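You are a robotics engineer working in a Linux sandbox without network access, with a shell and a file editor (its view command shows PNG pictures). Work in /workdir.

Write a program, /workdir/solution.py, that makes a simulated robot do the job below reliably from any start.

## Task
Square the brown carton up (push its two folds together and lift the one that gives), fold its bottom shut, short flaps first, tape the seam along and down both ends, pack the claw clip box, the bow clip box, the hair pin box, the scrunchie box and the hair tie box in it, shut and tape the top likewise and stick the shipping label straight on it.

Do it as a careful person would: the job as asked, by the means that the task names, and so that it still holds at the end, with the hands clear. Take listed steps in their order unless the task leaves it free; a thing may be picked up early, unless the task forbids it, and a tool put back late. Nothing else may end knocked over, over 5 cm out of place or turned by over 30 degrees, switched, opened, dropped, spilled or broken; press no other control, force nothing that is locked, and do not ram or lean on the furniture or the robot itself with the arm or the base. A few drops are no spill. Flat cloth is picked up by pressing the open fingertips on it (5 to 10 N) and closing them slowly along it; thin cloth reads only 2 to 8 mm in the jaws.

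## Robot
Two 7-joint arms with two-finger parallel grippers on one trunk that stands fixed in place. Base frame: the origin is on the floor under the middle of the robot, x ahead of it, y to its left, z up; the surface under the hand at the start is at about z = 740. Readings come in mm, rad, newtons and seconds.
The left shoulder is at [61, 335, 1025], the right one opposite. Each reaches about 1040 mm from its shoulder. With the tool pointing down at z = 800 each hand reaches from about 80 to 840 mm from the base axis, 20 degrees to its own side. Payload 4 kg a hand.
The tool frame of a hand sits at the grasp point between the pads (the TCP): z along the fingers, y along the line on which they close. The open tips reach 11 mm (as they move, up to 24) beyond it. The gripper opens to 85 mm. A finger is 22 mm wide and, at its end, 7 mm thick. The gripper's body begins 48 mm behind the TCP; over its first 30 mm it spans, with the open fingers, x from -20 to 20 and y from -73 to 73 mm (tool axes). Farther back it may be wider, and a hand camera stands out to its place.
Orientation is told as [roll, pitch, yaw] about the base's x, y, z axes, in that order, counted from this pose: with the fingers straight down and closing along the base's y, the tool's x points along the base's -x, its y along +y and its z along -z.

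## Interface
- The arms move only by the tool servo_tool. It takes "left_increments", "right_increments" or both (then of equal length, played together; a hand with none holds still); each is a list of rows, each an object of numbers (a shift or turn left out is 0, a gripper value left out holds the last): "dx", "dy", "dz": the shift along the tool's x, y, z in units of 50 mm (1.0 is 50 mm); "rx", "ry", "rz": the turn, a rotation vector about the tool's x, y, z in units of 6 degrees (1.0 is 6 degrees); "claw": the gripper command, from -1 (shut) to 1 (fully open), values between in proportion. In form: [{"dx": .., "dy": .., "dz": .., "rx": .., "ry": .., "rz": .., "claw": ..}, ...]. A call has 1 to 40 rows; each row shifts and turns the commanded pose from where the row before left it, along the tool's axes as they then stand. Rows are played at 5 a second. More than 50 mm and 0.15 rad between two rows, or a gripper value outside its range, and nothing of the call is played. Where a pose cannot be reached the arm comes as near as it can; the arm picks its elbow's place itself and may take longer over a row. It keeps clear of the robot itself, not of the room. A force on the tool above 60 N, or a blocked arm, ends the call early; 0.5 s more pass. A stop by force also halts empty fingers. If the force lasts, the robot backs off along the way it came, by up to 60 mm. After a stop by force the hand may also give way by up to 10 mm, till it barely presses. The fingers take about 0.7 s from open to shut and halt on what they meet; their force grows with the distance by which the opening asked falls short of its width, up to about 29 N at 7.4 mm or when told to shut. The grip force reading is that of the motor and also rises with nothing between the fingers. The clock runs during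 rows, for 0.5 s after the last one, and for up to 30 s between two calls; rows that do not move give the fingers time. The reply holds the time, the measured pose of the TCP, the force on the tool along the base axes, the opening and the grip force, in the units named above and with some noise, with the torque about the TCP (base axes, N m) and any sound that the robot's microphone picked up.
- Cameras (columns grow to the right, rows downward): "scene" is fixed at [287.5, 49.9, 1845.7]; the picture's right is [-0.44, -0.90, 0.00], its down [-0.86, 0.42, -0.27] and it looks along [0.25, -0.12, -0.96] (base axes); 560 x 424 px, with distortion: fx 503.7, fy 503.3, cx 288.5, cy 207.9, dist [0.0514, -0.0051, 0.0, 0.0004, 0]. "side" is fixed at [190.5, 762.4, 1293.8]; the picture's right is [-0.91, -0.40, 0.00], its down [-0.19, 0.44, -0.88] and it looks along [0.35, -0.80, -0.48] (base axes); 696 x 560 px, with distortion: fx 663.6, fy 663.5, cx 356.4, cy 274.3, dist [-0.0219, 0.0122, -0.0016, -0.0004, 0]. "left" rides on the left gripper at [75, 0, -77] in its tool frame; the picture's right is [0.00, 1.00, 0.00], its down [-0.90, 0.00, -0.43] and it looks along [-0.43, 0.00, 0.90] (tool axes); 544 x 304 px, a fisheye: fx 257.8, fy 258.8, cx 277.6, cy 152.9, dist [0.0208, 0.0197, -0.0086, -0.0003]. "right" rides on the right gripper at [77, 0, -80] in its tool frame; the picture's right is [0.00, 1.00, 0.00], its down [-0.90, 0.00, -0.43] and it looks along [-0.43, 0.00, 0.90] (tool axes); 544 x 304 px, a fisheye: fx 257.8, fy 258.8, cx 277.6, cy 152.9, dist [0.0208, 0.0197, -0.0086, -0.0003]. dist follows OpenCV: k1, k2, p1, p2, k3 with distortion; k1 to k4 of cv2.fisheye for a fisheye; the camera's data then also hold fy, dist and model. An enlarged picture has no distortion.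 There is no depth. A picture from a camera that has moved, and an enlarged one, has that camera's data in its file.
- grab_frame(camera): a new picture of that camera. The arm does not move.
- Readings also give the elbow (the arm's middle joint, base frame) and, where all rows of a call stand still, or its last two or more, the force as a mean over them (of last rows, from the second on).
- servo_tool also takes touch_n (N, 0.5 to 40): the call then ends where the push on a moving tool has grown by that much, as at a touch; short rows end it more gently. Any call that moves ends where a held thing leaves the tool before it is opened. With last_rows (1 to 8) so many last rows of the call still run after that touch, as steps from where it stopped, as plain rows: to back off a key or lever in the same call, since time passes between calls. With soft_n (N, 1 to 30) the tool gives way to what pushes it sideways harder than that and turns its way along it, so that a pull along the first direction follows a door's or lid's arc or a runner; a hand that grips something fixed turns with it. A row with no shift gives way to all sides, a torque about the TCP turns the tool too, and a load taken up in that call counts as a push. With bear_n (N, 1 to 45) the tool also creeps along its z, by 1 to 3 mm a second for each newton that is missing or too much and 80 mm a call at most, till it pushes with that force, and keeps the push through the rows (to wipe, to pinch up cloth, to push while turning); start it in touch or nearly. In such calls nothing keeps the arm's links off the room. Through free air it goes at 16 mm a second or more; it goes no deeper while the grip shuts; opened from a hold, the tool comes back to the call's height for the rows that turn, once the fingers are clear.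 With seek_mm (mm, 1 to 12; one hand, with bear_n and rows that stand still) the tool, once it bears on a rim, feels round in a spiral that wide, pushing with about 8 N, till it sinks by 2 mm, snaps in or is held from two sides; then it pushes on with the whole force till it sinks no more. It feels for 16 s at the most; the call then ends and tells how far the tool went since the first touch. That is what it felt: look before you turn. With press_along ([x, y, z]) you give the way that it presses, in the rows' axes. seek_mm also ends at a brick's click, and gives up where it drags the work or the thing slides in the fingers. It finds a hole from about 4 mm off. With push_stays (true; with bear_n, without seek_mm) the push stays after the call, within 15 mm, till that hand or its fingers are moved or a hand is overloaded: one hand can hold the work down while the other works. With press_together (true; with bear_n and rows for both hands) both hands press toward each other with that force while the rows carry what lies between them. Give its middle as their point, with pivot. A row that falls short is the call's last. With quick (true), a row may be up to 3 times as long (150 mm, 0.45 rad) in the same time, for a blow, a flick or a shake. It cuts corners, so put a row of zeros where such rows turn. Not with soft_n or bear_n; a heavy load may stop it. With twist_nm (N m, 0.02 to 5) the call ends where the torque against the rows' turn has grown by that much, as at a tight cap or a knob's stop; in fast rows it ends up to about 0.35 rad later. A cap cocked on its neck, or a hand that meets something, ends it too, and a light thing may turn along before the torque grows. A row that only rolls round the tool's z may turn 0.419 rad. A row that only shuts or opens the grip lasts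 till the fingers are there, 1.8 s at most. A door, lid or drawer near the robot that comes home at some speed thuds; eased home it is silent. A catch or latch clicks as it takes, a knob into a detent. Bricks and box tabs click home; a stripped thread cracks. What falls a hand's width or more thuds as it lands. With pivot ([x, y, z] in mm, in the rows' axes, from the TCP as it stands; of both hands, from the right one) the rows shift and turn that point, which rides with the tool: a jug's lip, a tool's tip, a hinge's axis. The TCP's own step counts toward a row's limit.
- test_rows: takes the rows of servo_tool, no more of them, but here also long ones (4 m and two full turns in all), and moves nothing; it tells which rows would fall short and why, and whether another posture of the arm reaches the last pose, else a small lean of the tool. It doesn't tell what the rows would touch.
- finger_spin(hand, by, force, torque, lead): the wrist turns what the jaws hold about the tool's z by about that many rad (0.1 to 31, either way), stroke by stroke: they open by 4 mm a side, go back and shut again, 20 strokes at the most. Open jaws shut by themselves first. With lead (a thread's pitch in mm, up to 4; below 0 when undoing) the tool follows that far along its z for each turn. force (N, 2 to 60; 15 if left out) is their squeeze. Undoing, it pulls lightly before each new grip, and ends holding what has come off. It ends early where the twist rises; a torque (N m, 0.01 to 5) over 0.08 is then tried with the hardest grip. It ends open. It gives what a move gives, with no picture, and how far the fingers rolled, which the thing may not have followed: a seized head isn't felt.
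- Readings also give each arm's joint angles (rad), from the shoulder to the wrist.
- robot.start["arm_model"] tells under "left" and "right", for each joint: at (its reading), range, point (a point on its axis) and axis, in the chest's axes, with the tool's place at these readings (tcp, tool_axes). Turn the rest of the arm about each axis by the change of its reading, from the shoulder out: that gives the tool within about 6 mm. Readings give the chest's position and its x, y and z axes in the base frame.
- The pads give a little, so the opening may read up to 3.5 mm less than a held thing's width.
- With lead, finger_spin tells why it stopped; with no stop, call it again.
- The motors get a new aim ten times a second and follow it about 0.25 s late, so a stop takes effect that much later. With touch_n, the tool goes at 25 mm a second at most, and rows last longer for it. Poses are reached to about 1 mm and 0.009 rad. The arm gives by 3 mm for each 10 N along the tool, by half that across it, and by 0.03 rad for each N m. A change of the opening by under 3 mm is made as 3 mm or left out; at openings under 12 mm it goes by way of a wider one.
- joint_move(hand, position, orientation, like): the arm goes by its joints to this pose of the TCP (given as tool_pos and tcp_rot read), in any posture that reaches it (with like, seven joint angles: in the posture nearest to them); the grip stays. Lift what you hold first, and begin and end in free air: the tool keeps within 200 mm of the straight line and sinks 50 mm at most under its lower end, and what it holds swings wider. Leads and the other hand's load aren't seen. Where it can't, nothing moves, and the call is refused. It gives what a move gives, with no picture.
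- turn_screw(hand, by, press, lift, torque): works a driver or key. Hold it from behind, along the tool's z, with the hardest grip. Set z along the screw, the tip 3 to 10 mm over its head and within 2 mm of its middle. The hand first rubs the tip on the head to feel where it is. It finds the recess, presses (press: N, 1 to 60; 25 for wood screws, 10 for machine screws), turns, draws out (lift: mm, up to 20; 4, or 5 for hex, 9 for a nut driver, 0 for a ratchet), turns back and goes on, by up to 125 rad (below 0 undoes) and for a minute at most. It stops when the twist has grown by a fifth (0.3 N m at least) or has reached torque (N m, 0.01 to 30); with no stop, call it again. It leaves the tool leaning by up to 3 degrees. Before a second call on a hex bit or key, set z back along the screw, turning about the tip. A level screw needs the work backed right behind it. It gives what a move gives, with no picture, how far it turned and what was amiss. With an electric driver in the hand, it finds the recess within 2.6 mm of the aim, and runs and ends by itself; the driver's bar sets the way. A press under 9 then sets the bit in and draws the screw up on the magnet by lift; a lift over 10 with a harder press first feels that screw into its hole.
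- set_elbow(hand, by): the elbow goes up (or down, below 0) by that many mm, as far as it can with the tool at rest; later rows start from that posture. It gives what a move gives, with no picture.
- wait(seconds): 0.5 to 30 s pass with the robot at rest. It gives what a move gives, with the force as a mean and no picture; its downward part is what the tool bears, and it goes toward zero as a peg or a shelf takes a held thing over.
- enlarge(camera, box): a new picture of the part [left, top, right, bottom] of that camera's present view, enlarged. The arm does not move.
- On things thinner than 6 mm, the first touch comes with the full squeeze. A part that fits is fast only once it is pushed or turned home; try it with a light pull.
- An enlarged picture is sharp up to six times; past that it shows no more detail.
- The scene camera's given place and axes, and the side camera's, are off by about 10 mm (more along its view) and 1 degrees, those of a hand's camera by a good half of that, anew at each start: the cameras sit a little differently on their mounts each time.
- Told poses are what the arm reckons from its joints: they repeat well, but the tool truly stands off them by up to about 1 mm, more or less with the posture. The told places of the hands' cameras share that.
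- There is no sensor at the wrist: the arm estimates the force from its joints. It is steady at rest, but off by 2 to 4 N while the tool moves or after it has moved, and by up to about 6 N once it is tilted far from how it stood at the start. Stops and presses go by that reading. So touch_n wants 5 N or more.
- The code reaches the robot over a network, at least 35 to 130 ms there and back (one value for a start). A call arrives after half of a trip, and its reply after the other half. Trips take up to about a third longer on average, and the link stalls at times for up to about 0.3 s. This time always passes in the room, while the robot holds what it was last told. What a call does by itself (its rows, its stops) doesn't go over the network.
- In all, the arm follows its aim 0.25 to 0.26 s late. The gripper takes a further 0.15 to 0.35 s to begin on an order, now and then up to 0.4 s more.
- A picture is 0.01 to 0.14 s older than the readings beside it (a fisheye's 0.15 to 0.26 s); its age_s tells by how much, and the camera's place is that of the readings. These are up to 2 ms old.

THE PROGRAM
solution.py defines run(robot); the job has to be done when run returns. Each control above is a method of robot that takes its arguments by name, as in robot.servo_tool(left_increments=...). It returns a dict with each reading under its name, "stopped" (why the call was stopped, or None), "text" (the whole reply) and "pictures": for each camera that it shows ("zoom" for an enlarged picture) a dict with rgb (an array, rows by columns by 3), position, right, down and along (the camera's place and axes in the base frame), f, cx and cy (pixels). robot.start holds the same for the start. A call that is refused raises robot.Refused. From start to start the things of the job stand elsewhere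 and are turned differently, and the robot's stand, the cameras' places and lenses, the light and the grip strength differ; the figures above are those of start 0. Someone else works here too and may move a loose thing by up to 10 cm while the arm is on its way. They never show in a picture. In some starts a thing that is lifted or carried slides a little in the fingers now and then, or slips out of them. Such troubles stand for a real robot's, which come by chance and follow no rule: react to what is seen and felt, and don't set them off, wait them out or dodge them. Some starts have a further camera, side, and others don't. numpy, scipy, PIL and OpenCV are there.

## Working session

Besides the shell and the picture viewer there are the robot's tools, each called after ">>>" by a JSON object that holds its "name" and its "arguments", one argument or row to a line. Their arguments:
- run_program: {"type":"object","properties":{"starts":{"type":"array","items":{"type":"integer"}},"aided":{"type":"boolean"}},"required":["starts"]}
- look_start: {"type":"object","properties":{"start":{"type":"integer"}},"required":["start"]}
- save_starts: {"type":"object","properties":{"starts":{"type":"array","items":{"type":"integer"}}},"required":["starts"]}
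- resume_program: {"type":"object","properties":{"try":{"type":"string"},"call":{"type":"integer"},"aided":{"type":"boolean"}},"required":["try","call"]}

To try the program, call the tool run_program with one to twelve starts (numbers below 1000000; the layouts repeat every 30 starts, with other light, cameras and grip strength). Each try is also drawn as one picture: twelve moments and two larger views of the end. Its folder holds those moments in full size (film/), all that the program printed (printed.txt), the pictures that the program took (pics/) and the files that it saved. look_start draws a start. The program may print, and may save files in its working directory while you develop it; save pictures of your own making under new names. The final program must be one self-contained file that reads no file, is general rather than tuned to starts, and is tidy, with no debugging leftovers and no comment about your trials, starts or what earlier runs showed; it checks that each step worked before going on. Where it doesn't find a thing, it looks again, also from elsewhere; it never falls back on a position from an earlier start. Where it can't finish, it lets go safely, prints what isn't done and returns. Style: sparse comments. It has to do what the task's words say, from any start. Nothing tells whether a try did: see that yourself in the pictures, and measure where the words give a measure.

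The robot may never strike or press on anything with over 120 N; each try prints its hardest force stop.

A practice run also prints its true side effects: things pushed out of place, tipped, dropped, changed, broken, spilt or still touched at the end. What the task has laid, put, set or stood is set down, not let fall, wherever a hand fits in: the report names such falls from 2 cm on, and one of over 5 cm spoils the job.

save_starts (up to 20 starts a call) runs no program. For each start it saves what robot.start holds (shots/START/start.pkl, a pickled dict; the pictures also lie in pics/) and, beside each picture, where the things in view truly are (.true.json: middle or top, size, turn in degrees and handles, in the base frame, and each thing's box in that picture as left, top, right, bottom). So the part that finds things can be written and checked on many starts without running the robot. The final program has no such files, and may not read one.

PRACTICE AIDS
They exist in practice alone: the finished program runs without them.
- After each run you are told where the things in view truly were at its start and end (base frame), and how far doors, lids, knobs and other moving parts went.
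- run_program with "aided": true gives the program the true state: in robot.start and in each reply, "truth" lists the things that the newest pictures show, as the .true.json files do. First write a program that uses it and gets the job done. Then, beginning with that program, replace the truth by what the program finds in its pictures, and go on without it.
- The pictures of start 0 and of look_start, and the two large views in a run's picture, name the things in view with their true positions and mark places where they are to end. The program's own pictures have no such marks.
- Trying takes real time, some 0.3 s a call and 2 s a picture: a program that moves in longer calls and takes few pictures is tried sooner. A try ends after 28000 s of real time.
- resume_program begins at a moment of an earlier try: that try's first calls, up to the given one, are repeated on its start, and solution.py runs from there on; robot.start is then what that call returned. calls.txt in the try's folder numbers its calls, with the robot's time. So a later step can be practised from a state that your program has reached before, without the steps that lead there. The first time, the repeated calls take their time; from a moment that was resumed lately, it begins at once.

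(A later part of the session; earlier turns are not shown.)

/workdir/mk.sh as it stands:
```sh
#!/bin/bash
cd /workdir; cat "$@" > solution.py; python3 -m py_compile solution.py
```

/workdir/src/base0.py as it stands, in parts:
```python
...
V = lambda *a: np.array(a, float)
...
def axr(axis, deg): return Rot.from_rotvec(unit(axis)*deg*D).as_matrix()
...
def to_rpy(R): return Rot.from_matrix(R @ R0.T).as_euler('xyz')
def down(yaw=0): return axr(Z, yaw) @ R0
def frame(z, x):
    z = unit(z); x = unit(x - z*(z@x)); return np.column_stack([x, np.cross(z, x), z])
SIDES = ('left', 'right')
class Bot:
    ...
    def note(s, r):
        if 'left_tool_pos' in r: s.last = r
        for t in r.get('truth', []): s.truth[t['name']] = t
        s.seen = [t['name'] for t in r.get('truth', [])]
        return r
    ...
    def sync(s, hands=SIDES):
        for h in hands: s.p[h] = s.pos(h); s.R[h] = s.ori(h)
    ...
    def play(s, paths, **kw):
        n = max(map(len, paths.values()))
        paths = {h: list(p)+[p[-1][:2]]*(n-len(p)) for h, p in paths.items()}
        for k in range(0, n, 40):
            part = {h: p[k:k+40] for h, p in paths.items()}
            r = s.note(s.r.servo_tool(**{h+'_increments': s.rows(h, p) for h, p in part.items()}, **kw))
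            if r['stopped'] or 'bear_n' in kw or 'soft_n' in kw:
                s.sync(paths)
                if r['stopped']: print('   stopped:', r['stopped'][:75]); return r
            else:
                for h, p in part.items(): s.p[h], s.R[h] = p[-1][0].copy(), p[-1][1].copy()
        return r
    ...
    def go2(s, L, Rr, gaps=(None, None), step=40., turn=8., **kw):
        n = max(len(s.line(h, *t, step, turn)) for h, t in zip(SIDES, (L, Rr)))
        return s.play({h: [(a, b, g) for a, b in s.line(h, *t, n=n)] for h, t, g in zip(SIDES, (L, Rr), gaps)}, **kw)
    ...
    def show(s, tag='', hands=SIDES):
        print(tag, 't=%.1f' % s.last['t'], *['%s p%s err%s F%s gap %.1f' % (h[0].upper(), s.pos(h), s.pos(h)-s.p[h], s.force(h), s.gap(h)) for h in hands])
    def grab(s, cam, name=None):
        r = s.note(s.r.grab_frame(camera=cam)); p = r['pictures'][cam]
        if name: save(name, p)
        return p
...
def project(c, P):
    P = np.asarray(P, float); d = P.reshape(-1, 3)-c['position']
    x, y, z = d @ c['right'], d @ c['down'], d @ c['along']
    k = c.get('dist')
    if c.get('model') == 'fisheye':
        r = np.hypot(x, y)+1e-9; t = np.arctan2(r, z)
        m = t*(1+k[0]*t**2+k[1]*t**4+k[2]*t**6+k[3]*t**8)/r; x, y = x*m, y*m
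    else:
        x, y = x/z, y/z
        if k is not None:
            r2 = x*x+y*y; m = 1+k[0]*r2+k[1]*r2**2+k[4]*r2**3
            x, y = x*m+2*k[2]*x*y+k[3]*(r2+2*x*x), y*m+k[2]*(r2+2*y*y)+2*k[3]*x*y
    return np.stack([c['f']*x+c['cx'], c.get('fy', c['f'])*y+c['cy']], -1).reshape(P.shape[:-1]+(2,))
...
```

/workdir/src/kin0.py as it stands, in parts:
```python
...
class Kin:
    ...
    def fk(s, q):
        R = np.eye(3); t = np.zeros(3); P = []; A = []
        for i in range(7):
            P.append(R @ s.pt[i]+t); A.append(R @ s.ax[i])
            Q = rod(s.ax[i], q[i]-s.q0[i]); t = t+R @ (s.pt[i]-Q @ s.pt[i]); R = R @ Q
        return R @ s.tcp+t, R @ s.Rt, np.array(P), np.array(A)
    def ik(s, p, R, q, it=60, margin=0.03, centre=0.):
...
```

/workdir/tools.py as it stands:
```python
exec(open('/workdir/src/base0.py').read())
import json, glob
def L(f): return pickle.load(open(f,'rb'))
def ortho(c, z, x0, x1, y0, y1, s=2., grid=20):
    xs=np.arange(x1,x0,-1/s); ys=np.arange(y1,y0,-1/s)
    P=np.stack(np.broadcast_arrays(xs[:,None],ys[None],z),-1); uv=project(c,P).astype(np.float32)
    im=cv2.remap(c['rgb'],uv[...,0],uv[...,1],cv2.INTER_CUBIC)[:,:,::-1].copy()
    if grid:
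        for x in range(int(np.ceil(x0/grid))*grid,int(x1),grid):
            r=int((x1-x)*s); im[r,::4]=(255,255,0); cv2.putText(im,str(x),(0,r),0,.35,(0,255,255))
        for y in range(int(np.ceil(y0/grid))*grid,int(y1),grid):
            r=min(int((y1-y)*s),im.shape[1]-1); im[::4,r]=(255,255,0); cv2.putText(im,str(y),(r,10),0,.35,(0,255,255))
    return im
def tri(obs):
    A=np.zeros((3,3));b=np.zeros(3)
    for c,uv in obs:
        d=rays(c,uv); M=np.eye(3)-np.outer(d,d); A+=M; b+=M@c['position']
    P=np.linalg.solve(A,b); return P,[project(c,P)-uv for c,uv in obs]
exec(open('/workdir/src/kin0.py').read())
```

>>> {"name": "resume_program", "arguments": {
  "try": "007_start7",
  "call": 48,
  "aided": true
}}

```text
start 7: the program ran to its end; ended at 162 s after 36 calls; force stops 0; side effects: none; picture: runs/009_start7/film.png
truly, at the start (base frame, mm): brown carton middle [469.0, 49.0, 742.0], turned -96.0 degrees; claw clip box middle [562.0, -418.0, 761.0], turned -171.0 degrees; brown carton inside top [430.0, 54.0, 818.0], turned -96.0 degrees; bow clip box middle [464.0, -428.0, 757.0], turned -176.0 degrees; hair pin box middle [557.0, -350.0, 754.0], turned -175.0 degrees; scrunchie box middle [446.0, -326.0, 761.0], turned -169.0 degrees; hair tie box middle [548.0, -287.0, 758.0], turned -172.0 degrees; shipping label middle [531.0, 478.0, 815.0], turned -97.0 degrees; white order tray middle [506.0, -358.0, 747.0], turned -173.0 degrees; brown carton left wall middle [472.0, 79.0, 748.0], turned to 2.0 degrees (shut 90.0, open 0.0); brown carton left bottom flap middle [393.0, 88.0, 748.0], turned to 0.0 degrees (shut 90.0, open 0.0); brown carton front bottom flap middle [386.0, 59.0, 742.0], turned to 0.0 degrees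 (shut 90.0, open 0.0); brown carton left top flap middle [552.0, 70.0, 748.0], turned to 0.0 degrees (shut 90.0, open 0.0); brown carton front top flap middle [552.0, 40.0, 742.0], turned to 0.0 degrees (shut 90.0, open 0.0); brown carton back wall middle [452.0, -100.0, 751.0], turned to 178.0 degrees (shut 90.0, open 0.0); brown carton back bottom flap middle [369.0, -90.0, 751.0], turned to 0.0 degrees (shut 90.0, open 0.0)
truly, at the end (base frame, mm): brown carton middle [467.0, 54.0, 742.0], turned -96.0 degrees; claw clip box middle [562.0, -418.0, 761.0], turned -171.0 degrees; brown carton inside top [428.0, 58.0, 818.0], turned -96.0 degrees; bow clip box middle [464.0, -428.0, 757.0], turned -176.0 degrees; hair pin box middle [557.0, -350.0, 754.0], turned -175.0 degrees; scrunchie box middle [446.0, -326.0, 761.0], turned -169.0 degrees; hair tie box middle [548.0, -287.0, 758.0], turned -172.0 degrees; shipping label middle [531.0, 478.0, 815.0], turned -97.0 degrees; brown carton left wall middle [473.0, 107.0, 798.0], turned to 44.7 degrees (shut 90.0, open 0.0); brown carton left top flap middle [553.0, 98.0, 798.0], turned to -0.0 degrees (shut 90.0, open 0.0); brown carton left bottom flap middle [394.0, 115.0, 798.0], turned to -0.0 degrees (shut 90.0, open 0.0); brown carton right wall middle [450.0, -105.0, 795.0], turned to 44.7 degrees (shut 90.0, open 0.0); blue tape gun middle [527.0, 305.0, 769.0], turned -8.0 degrees; brown carton front top flap middle [551.0, 45.0, 742.0], turned to 0.0 degrees (shut 90.0, open 0.0); brown carton front bottom flap middle [384.0, 63.0, 742.0], turned to 0.6 degrees (shut 90.0, open 0.0); brown carton right top flap middle [529.0, -113.0, 795.0], turned to -0.0 degrees (shut 90.0, open 0.0)
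truly, parts that move: brown carton left wall turns from 90 (shut) to 0 (open) degrees: 2 at the start, 2 to 99.4 on the way, 44.7 at the end; brown carton left bottom flap turns from 90 (shut) to 0 (open) degrees: 0 at the start, 0 to 0 on the way, -0 at the end; brown carton front bottom flap turns from 90 (shut) to 0 (open) degrees: 0 at the start, 0 to 0.6 on the way, 0.6 at the end; brown carton left top flap turns from 90 (shut) to 0 (open) degrees: 0 at the start, 0 to 0 on the way, -0 at the end; brown carton front top flap turns from 90 (shut) to 0 (open) degrees: 0 at the start, 0 to 0 on the way, 0 at the end; brown carton back wall turns from 90 (shut) to 0 (open) degrees: 178 at the start, 80.6 to 178 on the way, 135.3 at the end; brown carton back bottom flap turns from 90 (shut) to 0 (open) degrees: 0 at the start, 0 to 0 on the way, 0 at the end; brown carton right wall turns from 90 (shut) to 0 (open) degrees: 13.7 at the start, 6.6 to 99.4 on the way, 44.7 at the end
[469.  56. 740.] [481.1 163.5 767.2] [ 442.9 -205.7  794.5]
FL 11 7 FR 11 0 lw 13.7 tilt 0 c [2.  0.2 2. ]
FL 8 3 FR 7 1 lw 10.3 tilt 1 c [2.  0.2 4. ]
L t=67.8 L p[483.9 182.6 761. ] err[ 0.1 -2.3 -1.2] F[0.1 0.3 1.3] gap 0.0 R p[ 442.8 -206.7  794.7] err[0.5 2.4 0.8] F[-1.3 -4.9 -0.7] gap 0.0
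FL 10 1 FR 14 3 lw 6.6 tilt 1 c [-7.1  0.3  5. ]
to 90 FL 1 0 FR 3 1 lw 95.9 tilt 0 c [ 4.2 -1.6  3. ]
    FL 1 1 FR 2 1 lw 96.0 tilt 1 c [ 4.2 -1.6  3. ]
back 75 FL 2 1 FR -0 2 lw 82.2 tilt 0 c [ 3.1 -0.7  2. ]
back 60 FL 1 1 FR 0 1 lw 67.9 tilt 0 c [ 2.1 -0.8  2. ]
back 45 FL 1 2 FR -1 0 lw 54.7 tilt 0 c [ 1.1 -0.9  2. ]
back 30 FL 2 3 FR 5 5 lw 39.8 tilt 0 c [-2.  -0.2  2. ]
back 15 FL 5 5 FR 7 3 lw 24.2 tilt 0 c [-5.  -0.5  2. ]
    FL 5 4 FR 7 3 lw 24.1 tilt 0 c [-5.  -0.5  2. ]
to 110 FL 1 2 FR 4 2 lw 99.4 tilt 3 c [ 6.2 -1.4  7. ]
    FL 1 2 FR 4 2 lw 99.4 tilt 3 c [ 6.2 -1.4  7. ]
back 95 FL 1 3 FR 0 0 lw 82.7 tilt 4 c [ 3.2 -1.7  9. ]
back 80 FL 1 2 FR 0 0 lw 44.7 tilt 0 c [ 2.2 -1.8  2. ]
back 65 FL 1 2 FR -2 1 lw 44.7 tilt 0 c [ 2.2 -1.8  2. ]
back 50 FL 1 1 FR -0 2 lw 44.7 tilt 0 c [ 2.2 -1.8  2. ]
back 35 FL 1 2 FR 0 1 lw 44.7 tilt 0 c [ 2.2 -1.8  2. ]
    FL 1 2 FR -0 1 lw 44.7 tilt 0 c [ 2.2 -1.8  2. ]
to 125 FL 1 1 FR 1 2 lw 44.7 tilt 0 c [ 2.2 -1.8  2. ]
    FL 1 2 FR 1 2 lw 44.7 tilt 0 c [ 2.2 -1.8  2. ]
back 110 FL -0 1 FR -1 0 lw 44.7 tilt 0 c [ 2.2 -1.8  2. ]
back 95 FL -0 1 FR -2 0 lw 44.7 tilt 0 c [ 2.2 -1.8  2. ]
back 80 FL -0 1 FR 1 1 lw 44.7 tilt 0 c [ 2.2 -1.8  2. ]
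back 65 FL -0 2 FR -0 1 lw 44.7 tilt 0 c [ 2.2 -1.8  2. ]
back 50 FL -0 2 FR -0 2 lw 44.7 tilt 0 c [ 2.2 -1.8  2. ]
    FL -0 2 FR -0 2 lw 44.7 tilt 0 c [ 2.2 -1.8  2. ]
    FL -0 2 FR -0 2 lw 44.7 tilt 0 c [ 2.2 -1.8  2. ]
```

```bash
cd /workdir
cat > ikstudy.py <<'E'
exec(open('tools.py').read())
s=L('shots/0/start.pkl'); K={h:Kin(s,h) for h in SIDES}
rng=np.random.default_rng(0)
def gunpose(roller,t,lam,sig,flip=False):
    gz=np.cross(Z,t); gx=-(Z*np.cos(lam*D)+t*np.sin(lam*D)); gy=np.cross(gz,gx)
    R=frame(-gz*np.cos(sig*D)+gx*np.sin(sig*D), gx if flip else -gx)
    return roller-180*gx+45*gy,R
def path(C,psi,H,sig,flip):
    t=V(np.cos(psi*D),np.sin(psi*D),0); c=V(*C,H)
    W=[(-150,-45,0),(-118,-45,0),(-118,10,0),(0,13,5),(105,13,35),(118,-10,55),(118,-50,60),(150,-50,25)]
    return [gunpose(c+t*a+Z*z,t,l,sig,flip) for a,z,l in W]
def score(h,P):
    k=K[h]; best=-9;bq=None
    for tr in range(5):
        q=np.array([rng.uniform(-1.5,1.5),rng.uniform(.3,1.3),rng.uniform(-1,1),rng.uniform(1,2.2),rng.uniform(-2,2),rng.choice([-1,1])*1.,rng.uniform(-1,1)])
        m=9;Q=[]
        for i,(p,R) in enumerate(P):
            q,e=k.ik(p,R,q,it=40 if i==0 else 24,centre=.3)
            if e>3e-3: m=-1-(len(P)-i)*.1;break
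            J=k.fk(q)[2]
            m=min(m,(k.hi-q).min(),(q-k.lo).min(),(J[3,2]-850)/200); Q.append(q)
        if m>best: best=m;bq=Q
    return best,bq
if __name__=='__main__':
  for sig in (0,25):
    for C in [(420,-50),(420,-150),(520,50),(520,-50),(520,-150),(600,0)]:
        print(sig,C,end=': ')
        for psi in (0,30,45,60,75,90):
            print('%d:%.2f/%.2f'%(psi,*[score('left',path(C,psi,H,sig,False))[0] for H in (901,832)]),end='  ')
        print(flush=True)
E
time python3 ikstudy.py
```

```text
0 (420, -50): 0:-1.80/-1.80  30:-1.80/-1.80  45:-1.50/-1.50  60:-1.40/-1.40  75:-1.40/-1.40  90:-1.40/-1.40  
0 (420, -150): 0:-1.80/0.03  30:0.19/0.14  45:0.21/0.17  60:-1.30/0.03  75:-1.30/-1.30  90:-1.30/0.06  
0 (520, 50): 0:0.10/0.12  30:-1.80/-1.80  45:-1.80/-1.80  60:-0.09/-1.50  75:-1.40/-1.40  90:-1.40/-1.40  
0 (520, -50): 0:0.13/0.14  30:0.05/0.06  45:0.18/0.14  60:0.16/0.14  75:-1.30/-1.30  90:-1.30/-1.30  
0 (520, -150): 0:0.13/-1.20  30:0.32/0.28  45:0.41/0.37  60:0.28/0.28  75:0.13/0.14  90:0.10/0.14  
0 (600, 0): 0:-1.30/-1.30  30:0.11/0.13  45:0.22/0.22  60:0.29/0.27  75:0.18/0.18  90:0.03/0.03  
25 (420, -50): 0:-1.80/-1.80  30:0.10/-1.70  45:0.26/0.13  60:0.11/0.03  75:-1.40/-1.40  90:-1.40/-1.40  
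25 (420, -150): 0:-1.30/-1.20  30:0.39/0.31  45:0.44/0.38  60:0.20/0.13  75:-1.30/-1.30  90:-1.30/-1.30  
25 (520, 50): 0:-1.30/-1.30  30:0.04/-1.80  45:0.12/0.06  60:0.30/0.18  75:0.15/0.06  90:-1.30/-1.40  
25 (520, -50): 0:-1.30/-1.30  30:0.24/0.17  45:0.40/0.33  60:0.41/0.34  75:0.17/0.10  90:-1.30/-1.30  
25 (520, -150): 0:-1.40/-1.40  30:0.49/0.42  45:0.65/0.53  60:0.47/0.42  75:0.17/0.16  90:-1.30/-1.30  
25 (600, 0): 0:-1.40/-1.40  30:0.29/0.22  45:0.39/0.34  60:0.56/0.46  75:0.39/0.32  90:0.07/0.07  
real	0m16.837s
user	0m16.877s
sys	0m0.072s
```

```bash
cd /workdir
python3 - <<'E'
exec(open('tools.py').read())
ims=[]
for i in range(30):
    s=L(f'shots/{i}/start.pkl')
    a=ortho(s['pictures']['scene'],742,150,950,-750,650,.27,0)
    for x in (300,500,700): a[int((950-x)*.27),::3]=(255,255,0)
    for y in (-400,-200,0,200,400): a[::3,int((650-y)*.27)]=(255,255,0)
    cv2.putText(a,str(i),(3,14),0,.5,(0,255,255),1); ims.append((255*(a/255.)**.7).astype(np.uint8))
cv2.imwrite('tmp/m.png',np.vstack([np.hstack(ims[r*5:r*5+5]) for r in range(6)]))
E
```

```text
(no output)
```

View /workdir/tmp/m.png

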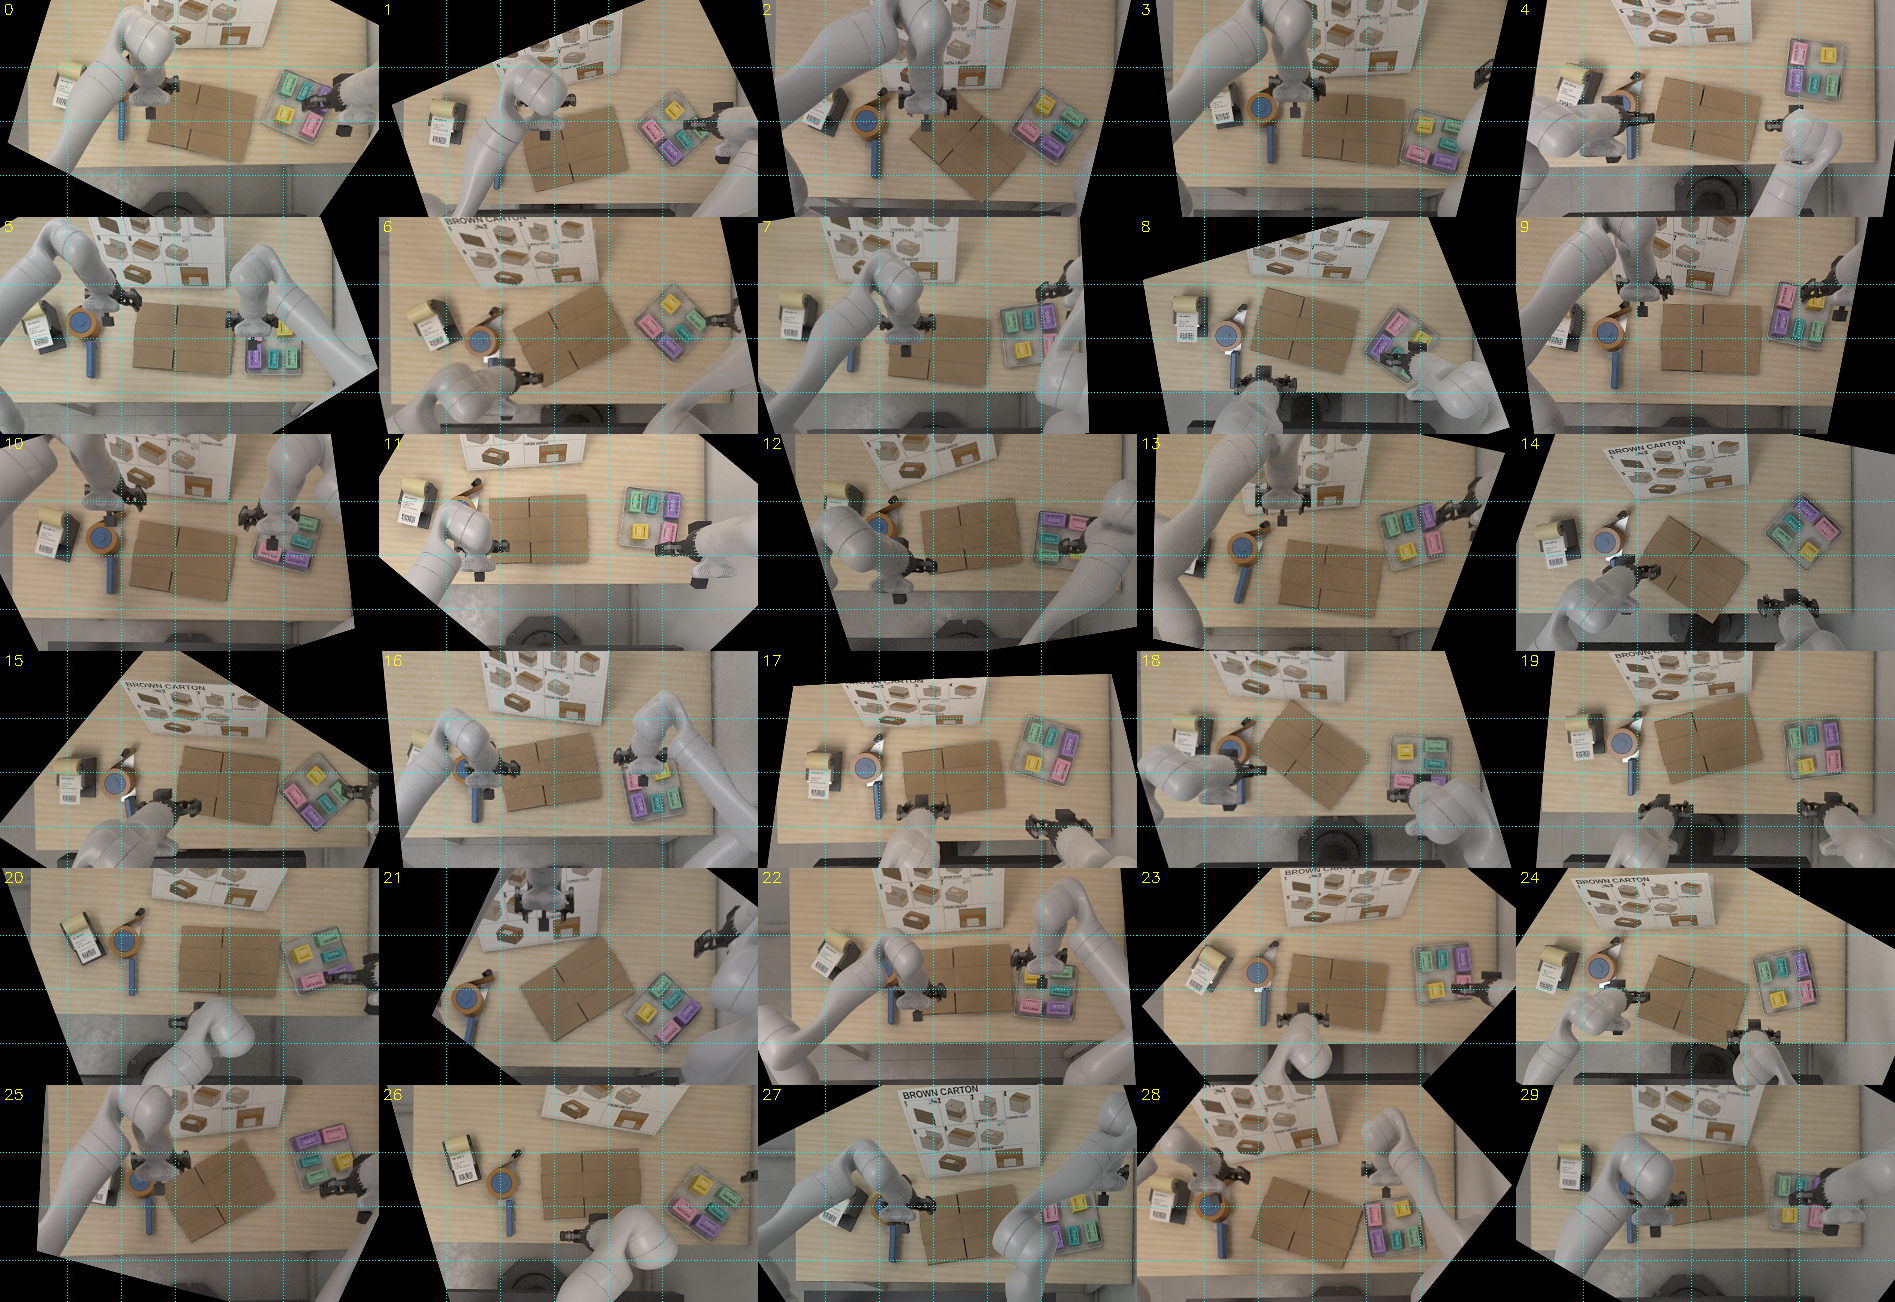

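```bash
cd /workdir
cat > exp/e4.py <<'E'
def run(robot):
    b = Bot(robot)
    views = {'left': [], 'right': []}
    plan = [((480, 200, 1040), 0, (0, 0)), ((560, 130, 1020), 60, (0, 0)), ((660, 200, 1050), 130, (0, 12)), ((640, 300, 1040), 200, (0, 0)), ((560, 380, 1020), 270, (-15, 0)), ((520, 260, 1000), 180, (0, -22)), ((480, 250, 1000), 90, (20, 0)), ((470, 230, 980), 0, (0, 15))]
    yaw = 0
    for i, (p, y, (rx, ry)) in enumerate(plan):
        paths = {}
        for h, s in zip(SIDES, (1, -1)):
            P = V(p[0], p[1]*s-(60 if s < 0 else 0), p[2]); R1 = axr(X, rx*s) @ axr(Y, ry) @ down(y*s)
            paths[h] = (P, R1)
        b.go2(paths['left'], paths['right']); b.show(str(i))
        b.note(robot.wait(seconds=0.5))
        for h in SIDES: views[h].append(b.grab(h))
    views['scene'] = [b.grab('scene')]
    views['truth'] = b.truth
    pickle.dump(views, open('views.pkl', 'wb'))
E
./mk.sh src/base0.py exp/e4.py
```

```text
(no output)
```

>>> {"name": "run_program", "arguments": {
  "starts": [7,0],
  "aided": true
}}

```text
start 7: the program ran to its end; ended at 22 s after 33 calls; force stops 0; side effects: none; picture: runs/010_start7/film.png
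truly, at the start (base frame, mm): brown carton middle [469.0, 49.0, 742.0], turned -96.0 degrees; claw clip box middle [562.0, -418.0, 761.0], turned -171.0 degrees; brown carton inside top [430.0, 54.0, 818.0], turned -96.0 degrees; bow clip box middle [464.0, -428.0, 757.0], turned -176.0 degrees; hair pin box middle [557.0, -350.0, 754.0], turned -175.0 degrees; scrunchie box middle [446.0, -326.0, 761.0], turned -169.0 degrees; hair tie box middle [548.0, -287.0, 758.0], turned -172.0 degrees; shipping label middle [531.0, 478.0, 815.0], turned -97.0 degrees; white order tray middle [506.0, -358.0, 747.0], turned -173.0 degrees; brown carton left wall middle [472.0, 79.0, 748.0], turned to 2.0 degrees (shut 90.0, open 0.0); brown carton left bottom flap middle [393.0, 88.0, 748.0], turned to 0.0 degrees (shut 90.0, open 0.0); brown carton front bottom flap middle [386.0, 59.0, 742.0], turned to 0.0 degrees (shut 90.0, open 0.0); brown carton left top flap middle [552.0, 70.0, 748.0], turned to 0.0 degrees (shut 90.0, open 0.0); brown carton front top flap middle [552.0, 40.0, 742.0], turned to 0.0 degrees (shut 90.0, open 0.0); brown carton back wall middle [452.0, -100.0, 751.0], turned to 178.0 degrees (shut 90.0, open 0.0); brown carton back bottom flap middle [369.0, -90.0, 751.0], turned to 0.0 degrees (shut 90.0, open 0.0)
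truly, at the end (base frame, mm): brown carton middle [469.0, 49.0, 742.0], turned -96.0 degrees; claw clip box middle [562.0, -418.0, 761.0], turned -171.0 degrees; brown carton inside top [430.0, 54.0, 818.0], turned -96.0 degrees; bow clip box middle [464.0, -428.0, 757.0], turned -176.0 degrees; hair pin box middle [557.0, -350.0, 754.0], turned -175.0 degrees; scrunchie box middle [446.0, -326.0, 761.0], turned -169.0 degrees; hair tie box middle [548.0, -287.0, 758.0], turned -172.0 degrees; shipping label middle [531.0, 478.0, 815.0], turned -97.0 degrees; carton leaflet middle [799.0, 125.0, 873.0], turned -91.0 degrees; blue tape gun middle [525.0, 298.0, 769.0], turned -5.0 degrees; brown carton right top flap middle [528.0, -138.0, 744.0], turned to -0.0 degrees (shut 90.0, open 0.0); brown carton back top flap middle [535.0, -109.0, 751.0], turned to 0.0 degrees (shut 90.0, open 0.0); brown carton left top flap middle [552.0, 70.0, 748.0], turned to 0.0 degrees (shut 90.0, open 0.0); white order tray middle [506.0, -358.0, 747.0], turned -173.0 degrees; brown carton front top flap middle [552.0, 40.0, 742.0], turned to 0.0 degrees (shut 90.0, open 0.0); brown carton left wall middle [472.0, 79.0, 748.0], turned to 2.0 degrees (shut 90.0, open 0.0)
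truly, parts that move: brown carton left wall turns from 90 (shut) to 0 (open) degrees: 2 at the start, 2 to 2 on the way, 2 at the end; brown carton left bottom flap turns from 90 (shut) to 0 (open) degrees: 0 at the start, 0 to 0 on the way, 0 at the end; brown carton front bottom flap turns from 90 (shut) to 0 (open) degrees: 0 at the start, 0 to 0 on the way, 0 at the end; brown carton left top flap turns from 90 (shut) to 0 (open) degrees: 0 at the start, 0 to 0 on the way, 0 at the end; brown carton front top flap turns from 90 (shut) to 0 (open) degrees: 0 at the start, 0 to 0 on the way, 0 at the end; brown carton back wall turns from 90 (shut) to 0 (open) degrees: 178 at the start, 178 to 178 on the way, 178 at the end; brown carton back bottom flap turns from 90 (shut) to 0 (open) degrees: 0 at the start, 0 to 0 on the way, 0 at the end; brown carton right top flap turns from 90 (shut) to 0 (open) degrees: -0 at the start, -0 to -0 on the way, -0 at the end
0 t=1.4 L p[ 480.   199.8 1039.9] err[ 0.  -0.2 -0.1] F[-1.   0.3  0.2] gap 85.2 R p[ 479.4 -260.4 1040.2] err[-0.6 -0.4  0.2] F[ 0.3 -1.7 -0.4] gap 85.2
1 t=4.4 L p[ 530.3  155.  1027.7] err[-29.7  25.    7.7] F[-0.8 -0.9  0.7] gap 85.2 R p[ 526.8 -218.3 1028.1] err[-33.2 -28.3   8.1] F[-1.6 -0.9  0.5] gap 85.2
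2 t=6.4 L p[ 543.6  159.2 1031.8] err[-116.4  -40.8  -18.2] F[ 0.4 -0.6 -0.2] gap 85.2 R p[ 527.4 -219.8 1028.2] err[-132.6   40.2  -21.8] F[-0.6 -0.6  0.1] gap 85.2
3 t=8.5 L p[ 554.7  161.4 1029.3] err[ -85.3 -138.6  -10.7] F[-2.2 -0.5  0. ] gap 85.2 R p[ 527.1 -220.6 1027.2] err[-112.9  139.4  -12.8] F[-1.1  0.3  0.1] gap 85.2
4 t=10.5 L p[ 566.8  158.9 1026.9] err[   6.8 -221.1    6.9] F[-1.3 -0.5 -0.1] gap 85.2 R p[ 527.6 -220.6 1026. ] err[-32.4 219.4   6. ] F[-1.6 -1.   0.3] gap 85.2
5 t=14.5 L p[625.9 213.8 991. ] err[105.9 -46.2  -9. ] F[ 0.1  0.3 -0.2] gap 85.2 R p[ 612.6 -246.2  989.9] err[ 92.6  73.8 -10.1] F[-0.4 -0.3  0.2] gap 85.2
6 t=18.4 L p[639.9 217.1 991. ] err[159.9 -32.9  -9. ] F[-0.5 -0.6 -0.4] gap 85.2 R p[ 630.5 -241.1  990.1] err[150.5  68.9  -9.9] F[-1.  -1.2 -0.6] gap 85.2
7 t=20.4 L p[638.3 217.  990.7] err[168.3 -13.   10.7] F[-0.3  1.8  0.6] gap 85.2 R p[ 630.2 -242.9  988.6] err[160.2  47.1   8.6] F[ 0.7 -1.9  1.3] gap 85.2

start 0: the program ran to its end; ended at 23 s after 33 calls; force stops 0; side effects: none; picture: runs/010_start0/film.png
truly, at the start (base frame, mm): brown carton middle [535.0, -16.0, 742.0], turned -103.0 degrees; claw clip box middle [573.0, -518.0, 761.0], turned 158.0 degrees; brown carton inside top [496.0, -7.0, 818.0], turned -103.0 degrees; bow clip box middle [484.0, -477.0, 757.0], turned 153.0 degrees; hair pin box middle [604.0, -458.0, 754.0], turned 154.0 degrees; scrunchie box middle [520.0, -380.0, 761.0], turned 160.0 degrees; hair tie box middle [628.0, -398.0, 758.0], turned 157.0 degrees; shipping label middle [596.0, 381.0, 815.0], turned -107.0 degrees; white order tray middle [556.0, -439.0, 747.0], turned 156.0 degrees; brown carton left wall middle [542.0, 14.0, 748.0],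 turned to 2.0 degrees (shut 90.0, open 0.0); brown carton left bottom flap middle [464.0, 32.0, 748.0], turned to 0.0 degrees (shut 90.0, open 0.0); blue tape gun middle [596.0, 210.0, 769.0], turned -3.0 degrees; brown carton left top flap middle [619.0, -5.0, 748.0], turned to 0.0 degrees (shut 90.0, open 0.0); brown carton front bottom flap middle [453.0, 4.0, 742.0], turned to 0.0 degrees (shut 90.0, open 0.0); brown carton front top flap middle [616.0, -35.0, 742.0], turned to 0.0 degrees (shut 90.0, open 0.0); brown carton right top flap middle [572.0, -209.0, 744.0], turned to -0.0 degrees (shut 90.0, open 0.0)
truly, at the end (base frame, mm): brown carton middle [535.0, -16.0, 742.0], turned -103.0 degrees; claw clip box middle [573.0, -518.0, 761.0], turned 158.0 degrees; brown carton inside top [496.0, -7.0, 818.0], turned -103.0 degrees; bow clip box middle [484.0, -477.0, 757.0], turned 153.0 degrees; hair pin box middle [604.0, -458.0, 754.0], turned 154.0 degrees; scrunchie box middle [520.0, -380.0, 761.0], turned 160.0 degrees; hair tie box middle [628.0, -398.0, 758.0], turned 157.0 degrees; shipping label middle [596.0, 381.0, 815.0], turned -107.0 degrees; blue tape gun middle [596.0, 210.0, 769.0], turned -3.0 degrees; brown carton back top flap middle [582.0, -181.0, 751.0], turned to 0.0 degrees (shut 90.0, open 0.0); label feeder middle [629.0, 371.0, 793.0], turned -107.0 degrees; brown carton back wall middle [501.0, -162.0, 751.0], turned to 178.0 degrees (shut 90.0, open 0.0); carton leaflet middle [871.0, -104.0, 873.0], turned -90.0 degrees; brown carton front top flap middle [616.0, -35.0, 742.0], turned to 0.0 degrees (shut 90.0, open 0.0); white order tray middle [556.0, -439.0, 747.0], turned 156.0 degrees; brown carton left top flap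 middle [619.0, -5.0, 748.0], turned to 0.0 degrees (shut 90.0, open 0.0)
truly, parts that move: brown carton left wall turns from 90 (shut) to 0 (open) degrees: 2 at the start, 2 to 2 on the way, 2 at the end; brown carton left bottom flap turns from 90 (shut) to 0 (open) degrees: 0 at the start, 0 to 0 on the way, 0 at the end; brown carton left top flap turns from 90 (shut) to 0 (open) degrees: 0 at the start, 0 to 0 on the way, 0 at the end; brown carton front bottom flap turns from 90 (shut) to 0 (open) degrees: 0 at the start, 0 to 0 on the way, 0 at the end; brown carton front top flap turns from 90 (shut) to 0 (open) degrees: 0 at the start, 0 to 0 on the way, 0 at the end; brown carton right top flap turns from 90 (shut) to 0 (open) degrees: -0 at the start, -0 to -0 on the way, -0 at the end; brown carton right wall turns from 90 (shut) to 0 (open) degrees: 2 at the start, 2 to 2 on the way, 2 at the end; brown carton back wall turns from 90 (shut) to 0 (open) degrees: 178 at the start, 178 to 178 on the way, 178 at the end
0 t=2.1 L p[ 480.3  199.9 1039.9] err[ 0.3 -0.1 -0.1] F[ 1.3 -0.8 -0.6] gap 85.1 R p[ 480.6 -260.5 1039.8] err[ 0.6 -0.5 -0.2] F[ 2.6 -0.6 -2.5] gap 85.1
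1 t=5.7 L p[ 530.1  155.8 1027.4] err[-29.9  25.8   7.4] F[0.2 0.7 1. ] gap 85.1 R p[ 528.2 -219.5 1027.2] err[-31.8 -29.5   7.2] F[ 1.3 -0.1 -1. ] gap 85.1
2 t=7.6 L p[ 543.   159.1 1031.3] err[-117.   -40.9  -18.7] F[ 0.5 -0.6  0.5] gap 85.1 R p[ 527.4 -220.4 1027.3] err[-132.6   39.6  -22.7] F[ 0.9 -0.7 -2.4] gap 85.1
3 t=10.2 L p[ 554.   162.  1029.4] err[ -86.  -138.   -10.6] F[1.5 0.9 0.9] gap 85.1 R p[ 527.4 -220.3 1027.3] err[-112.6  139.7  -12.7] F[ 0.4 -2.1 -1.9] gap 85.1
4 t=12.1 L p[ 566.3  159.4 1025.9] err[   6.3 -220.6    5.9] F[ 1.4  1.5 -1.3] gap 85.1 R p[ 527.4 -220.2 1027.3] err[-32.6 219.8   7.3] F[ 0.4 -2.  -1.6] gap 85.1
5 t=15.9 L p[625.8 214.3 991.5] err[105.8 -45.7  -8.5] F[-0.8 -0.8  1.4] gap 85.1 R p[ 612.5 -245.5  990.3] err[92.5 74.5 -9.7] F[ 1.7 -1.9 -1.6] gap 85.1
6 t=19.7 L p[638.9 217.8 990. ] err[158.9 -32.2 -10. ] F[0.9 0.  0.6] gap 85.1 R p[ 630.6 -239.6  989.9] err[150.6  70.4 -10.1] F[ 2.7 -1.7 -1.6] gap 85.1
7 t=21.6 L p[637.6 217.  990.3] err[167.6 -13.   10.3] F[0.6 0.1 2.8] gap 85.1 R p[ 631.2 -241.7  988.3] err[161.2  48.3   8.3] F[ 1.9 -1.2 -1.9] gap 85.1
```

```bash
cd /workdir; python3 - <<'E'
s=open('src/base0.py').read()
s=s.replace("            if r['stopped'] or 'bear_n'","""            s.short = [l for l in r['text'].split('\\n') if 'reach' in l or 'short' in l]
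            for l in s.short: print('   !!', l[:200], s.last['left_joint angles'], s.last['right_joint angles'])
            if r['stopped'] or s.short or 'bear_n'""")
s=s.replace("if r['stopped']: print('   stopped:', r['stopped'][:75]); return r","if r['stopped']: print('   stopped:', r['stopped'][:75])\n                if r['stopped'] or s.short: return r")
open('src/base0.py','w').write(s)
exec(open('tools.py').read())
np.set_printoptions(precision=2)
st=L('shots/7/start.pkl'); k=Kin(st,'left'); q=k.q0
for y in (0,30,60,120):
    q,e=k.ik(V(540,150,1030),down(y),q); print(y,q,e)
v=L('runs/010_start7/views.pkl')
for c in v['left'][:3]: print(c['right'],c['position'])
E
```

```text
0 [ 0.19  0.52 -0.3   1.23  0.15  1.41  2.67] 7.552225978091976e-06
30 [ 0.25  0.51 -0.18  1.23  0.09  1.4   2.19] 0.0004033317750664804
60 [ 0.32  0.51 -0.06  1.24  0.03  1.4   1.71] 0.00038844811656475004
120 [ 0.45  0.5   0.17  1.24 -0.08  1.4   0.75] 1.5616124304518635e-06
[-0.  1.  0.] [ 403.4  200.3 1119.6]
[-0.61  0.79  0.01] [ 469.7  109.2 1107.9]
[-0.71  0.7   0.03] [ 490.7  103.8 1111.2]
```

```bash
cd /workdir; cat > exp/e4b.py <<'E'
def run(robot):
    b = Bot(robot)
    b.go2((V(480,200,1040), down(0)), (V(480,-260,1040), down(0)))
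    r = b.go2((V(560,130,1020), down(60)), (V(560,-190,1020), down(-60)))
    print(r['text'])
E
./mk.sh src/base0.py exp/e4b.py
```

```text
(no output)
```

>>> {"name": "resume_program", "arguments": {
  "try": "010_start7",
  "call": 1
}}

```text
start 7: the program ran to its end; ended at 4 s after 2 calls; force stops 0; side effects: none; picture: runs/011_start7/film.png
truly, at the start (base frame, mm): brown carton middle [469.0, 49.0, 742.0], turned -96.0 degrees; claw clip box middle [562.0, -418.0, 761.0], turned -171.0 degrees; brown carton inside top [430.0, 54.0, 818.0], turned -96.0 degrees; bow clip box middle [464.0, -428.0, 757.0], turned -176.0 degrees; hair pin box middle [557.0, -350.0, 754.0], turned -175.0 degrees; scrunchie box middle [446.0, -326.0, 761.0], turned -169.0 degrees; hair tie box middle [548.0, -287.0, 758.0], turned -172.0 degrees; shipping label middle [531.0, 478.0, 815.0], turned -97.0 degrees; white order tray middle [506.0, -358.0, 747.0], turned -173.0 degrees; brown carton left wall middle [472.0, 79.0, 748.0], turned to 2.0 degrees (shut 90.0, open 0.0); brown carton left bottom flap middle [393.0, 88.0, 748.0], turned to 0.0 degrees (shut 90.0, open 0.0); brown carton front bottom flap middle [386.0, 59.0, 742.0], turned to 0.0 degrees (shut 90.0, open 0.0); brown carton left top flap middle [552.0, 70.0, 748.0], turned to 0.0 degrees (shut 90.0, open 0.0); brown carton front top flap middle [552.0, 40.0, 742.0], turned to 0.0 degrees (shut 90.0, open 0.0); brown carton back wall middle [452.0, -100.0, 751.0], turned to 178.0 degrees (shut 90.0, open 0.0); brown carton back bottom flap middle [369.0, -90.0, 751.0], turned to 0.0 degrees (shut 90.0, open 0.0)
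truly, at the end (base frame, mm): brown carton middle [469.0, 49.0, 742.0], turned -96.0 degrees; claw clip box middle [562.0, -418.0, 761.0], turned -171.0 degrees; brown carton inside top [430.0, 54.0, 818.0], turned -96.0 degrees; bow clip box middle [464.0, -428.0, 757.0], turned -176.0 degrees; hair pin box middle [557.0, -350.0, 754.0], turned -175.0 degrees; scrunchie box middle [446.0, -326.0, 761.0], turned -169.0 degrees; hair tie box middle [548.0, -287.0, 758.0], turned -172.0 degrees; shipping label middle [531.0, 478.0, 815.0], turned -97.0 degrees; brown carton left top flap middle [552.0, 70.0, 748.0], turned to 0.0 degrees (shut 90.0, open 0.0); brown carton left wall middle [472.0, 79.0, 748.0], turned to 2.0 degrees (shut 90.0, open 0.0); blue tape gun middle [525.0, 298.0, 769.0], turned -5.0 degrees; brown carton back top flap middle [535.0, -109.0, 751.0], turned to 0.0 degrees (shut 90.0, open 0.0); brown carton front top flap middle [552.0, 40.0, 742.0], turned to 0.0 degrees (shut 90.0, open 0.0); brown carton back wall middle [452.0, -100.0, 751.0], turned to 178.0 degrees (shut 90.0, open 0.0); white order tray middle [506.0, -358.0, 747.0], turned -173.0 degrees; brown carton left bottom flap middle [393.0, 88.0, 748.0], turned to 0.0 degrees (shut 90.0, open 0.0)
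truly, parts that move: brown carton left wall turns from 90 (shut) to 0 (open) degrees: 2 at the start, 2 to 2 on the way, 2 at the end; brown carton left bottom flap turns from 90 (shut) to 0 (open) degrees: 0 at the start, 0 to 0 on the way, 0 at the end; brown carton front bottom flap turns from 90 (shut) to 0 (open) degrees: 0 at the start, 0 to 0 on the way, 0 at the end; brown carton left top flap turns from 90 (shut) to 0 (open) degrees: 0 at the start, 0 to 0 on the way, 0 at the end; brown carton front top flap turns from 90 (shut) to 0 (open) degrees: 0 at the start, 0 to 0 on the way, 0 at the end; brown carton back wall turns from 90 (shut) to 0 (open) degrees: 178 at the start, 178 to 178 on the way, 178 at the end; brown carton back bottom flap turns from 90 (shut) to 0 (open) degrees: 0 at the start, 0 to 0 on the way, 0 at the end; brown carton right top flap turns from 90 (shut) to 0 (open) degrees: -0 at the start, -0 to -0 on the way, -0 at the end
   !! right hand out of reach, approached as far as the arm can: row 5 (row 5: joint 6, 7 at its end (1 is at the shoulder); short by 4.0 mm and 0.035 rad) [0.25, 0.487, -0.173, 1.285, 0.086, 1.379, 2.063] [0.902, 1.136, 2.023, 1.403, -1.168, 2.046, -3.06]
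t: 3.9
left_tool_pos: [530.5, 156.1, 1028.2]
left_tcp_rot: [0.002, -0.004, 0.658]
left_wrist_force: [-1.1, -1.3, 0.0]
left_ft_torque: [0.2, -0.19, 0.01]
left_finger_gap: 85.2
left_grip_force: 0.1
left_joint angles: [0.25, 0.487, -0.173, 1.285, 0.086, 1.379, 2.063]
left_elbow: [251.0, 286.9, 1396.8]
right_tool_pos: [527.3, -217.9, 1027.4]
right_tcp_rot: [0.002, -0.004, -0.62]
right_wrist_force: [-1.6, -0.8, 1.7]
right_ft_torque: [0.05, -0.4, 0.18]
right_finger_gap: 85.2
right_grip_force: 0.0
right_joint angles: [0.902, 1.136, 2.023, 1.403, -1.168, 2.046, -3.06]
right_elbow: [309.1, -38.1, 1196.9]
right hand out of reach, approached as far as the arm can: row 5 (row 5: joint 6, 7 at its end (1 is at the shoulder); short by 4.0 mm and 0.035 rad)
left joints allow a turn about the tool's z of: [1.745, -5.76]
right joints allow a turn about the tool's z of: [0.0, -6.283]
chest position: [0.0, 0.1, 1024.6]
chest axes: [[1.0, 0.0001, 0.0], [-0.0001, 1.0, 0.0], [0.0, 0.0, 1.0]]
```

```bash
cd /workdir
cat >> src/kin0.py <<'E'
def home(b, h, p, R, seed=(0, .5, -.3, 1.3, .15, 1.3, 2.6)):
    q, e = b.K[h].ik(V(*p), R, seed)
    r = b.note(b.r.joint_move(hand=h, position=[float(x) for x in p], orientation=[float(x) for x in to_rpy(R)], like=[float(x) for x in q]))
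    b.sync([h]); return r
E
python3 - <<'E'
s=open('exp/e4.py').read()
s=s.replace("    yaw = 0\n","    b.K = {h: Kin(robot.start, h) for h in SIDES}\n    home(b, 'left', (480, 200, 1040), down(0)); print(home(b, 'right', (480, -260, 1040), down(0))['text'][-600:])\n").replace("; b.show(str(i))","")
open('exp/e4.py','w').write(s)
E
./mk.sh src/base0.py src/kin0.py exp/e4.py
```

```text
(no output)
```

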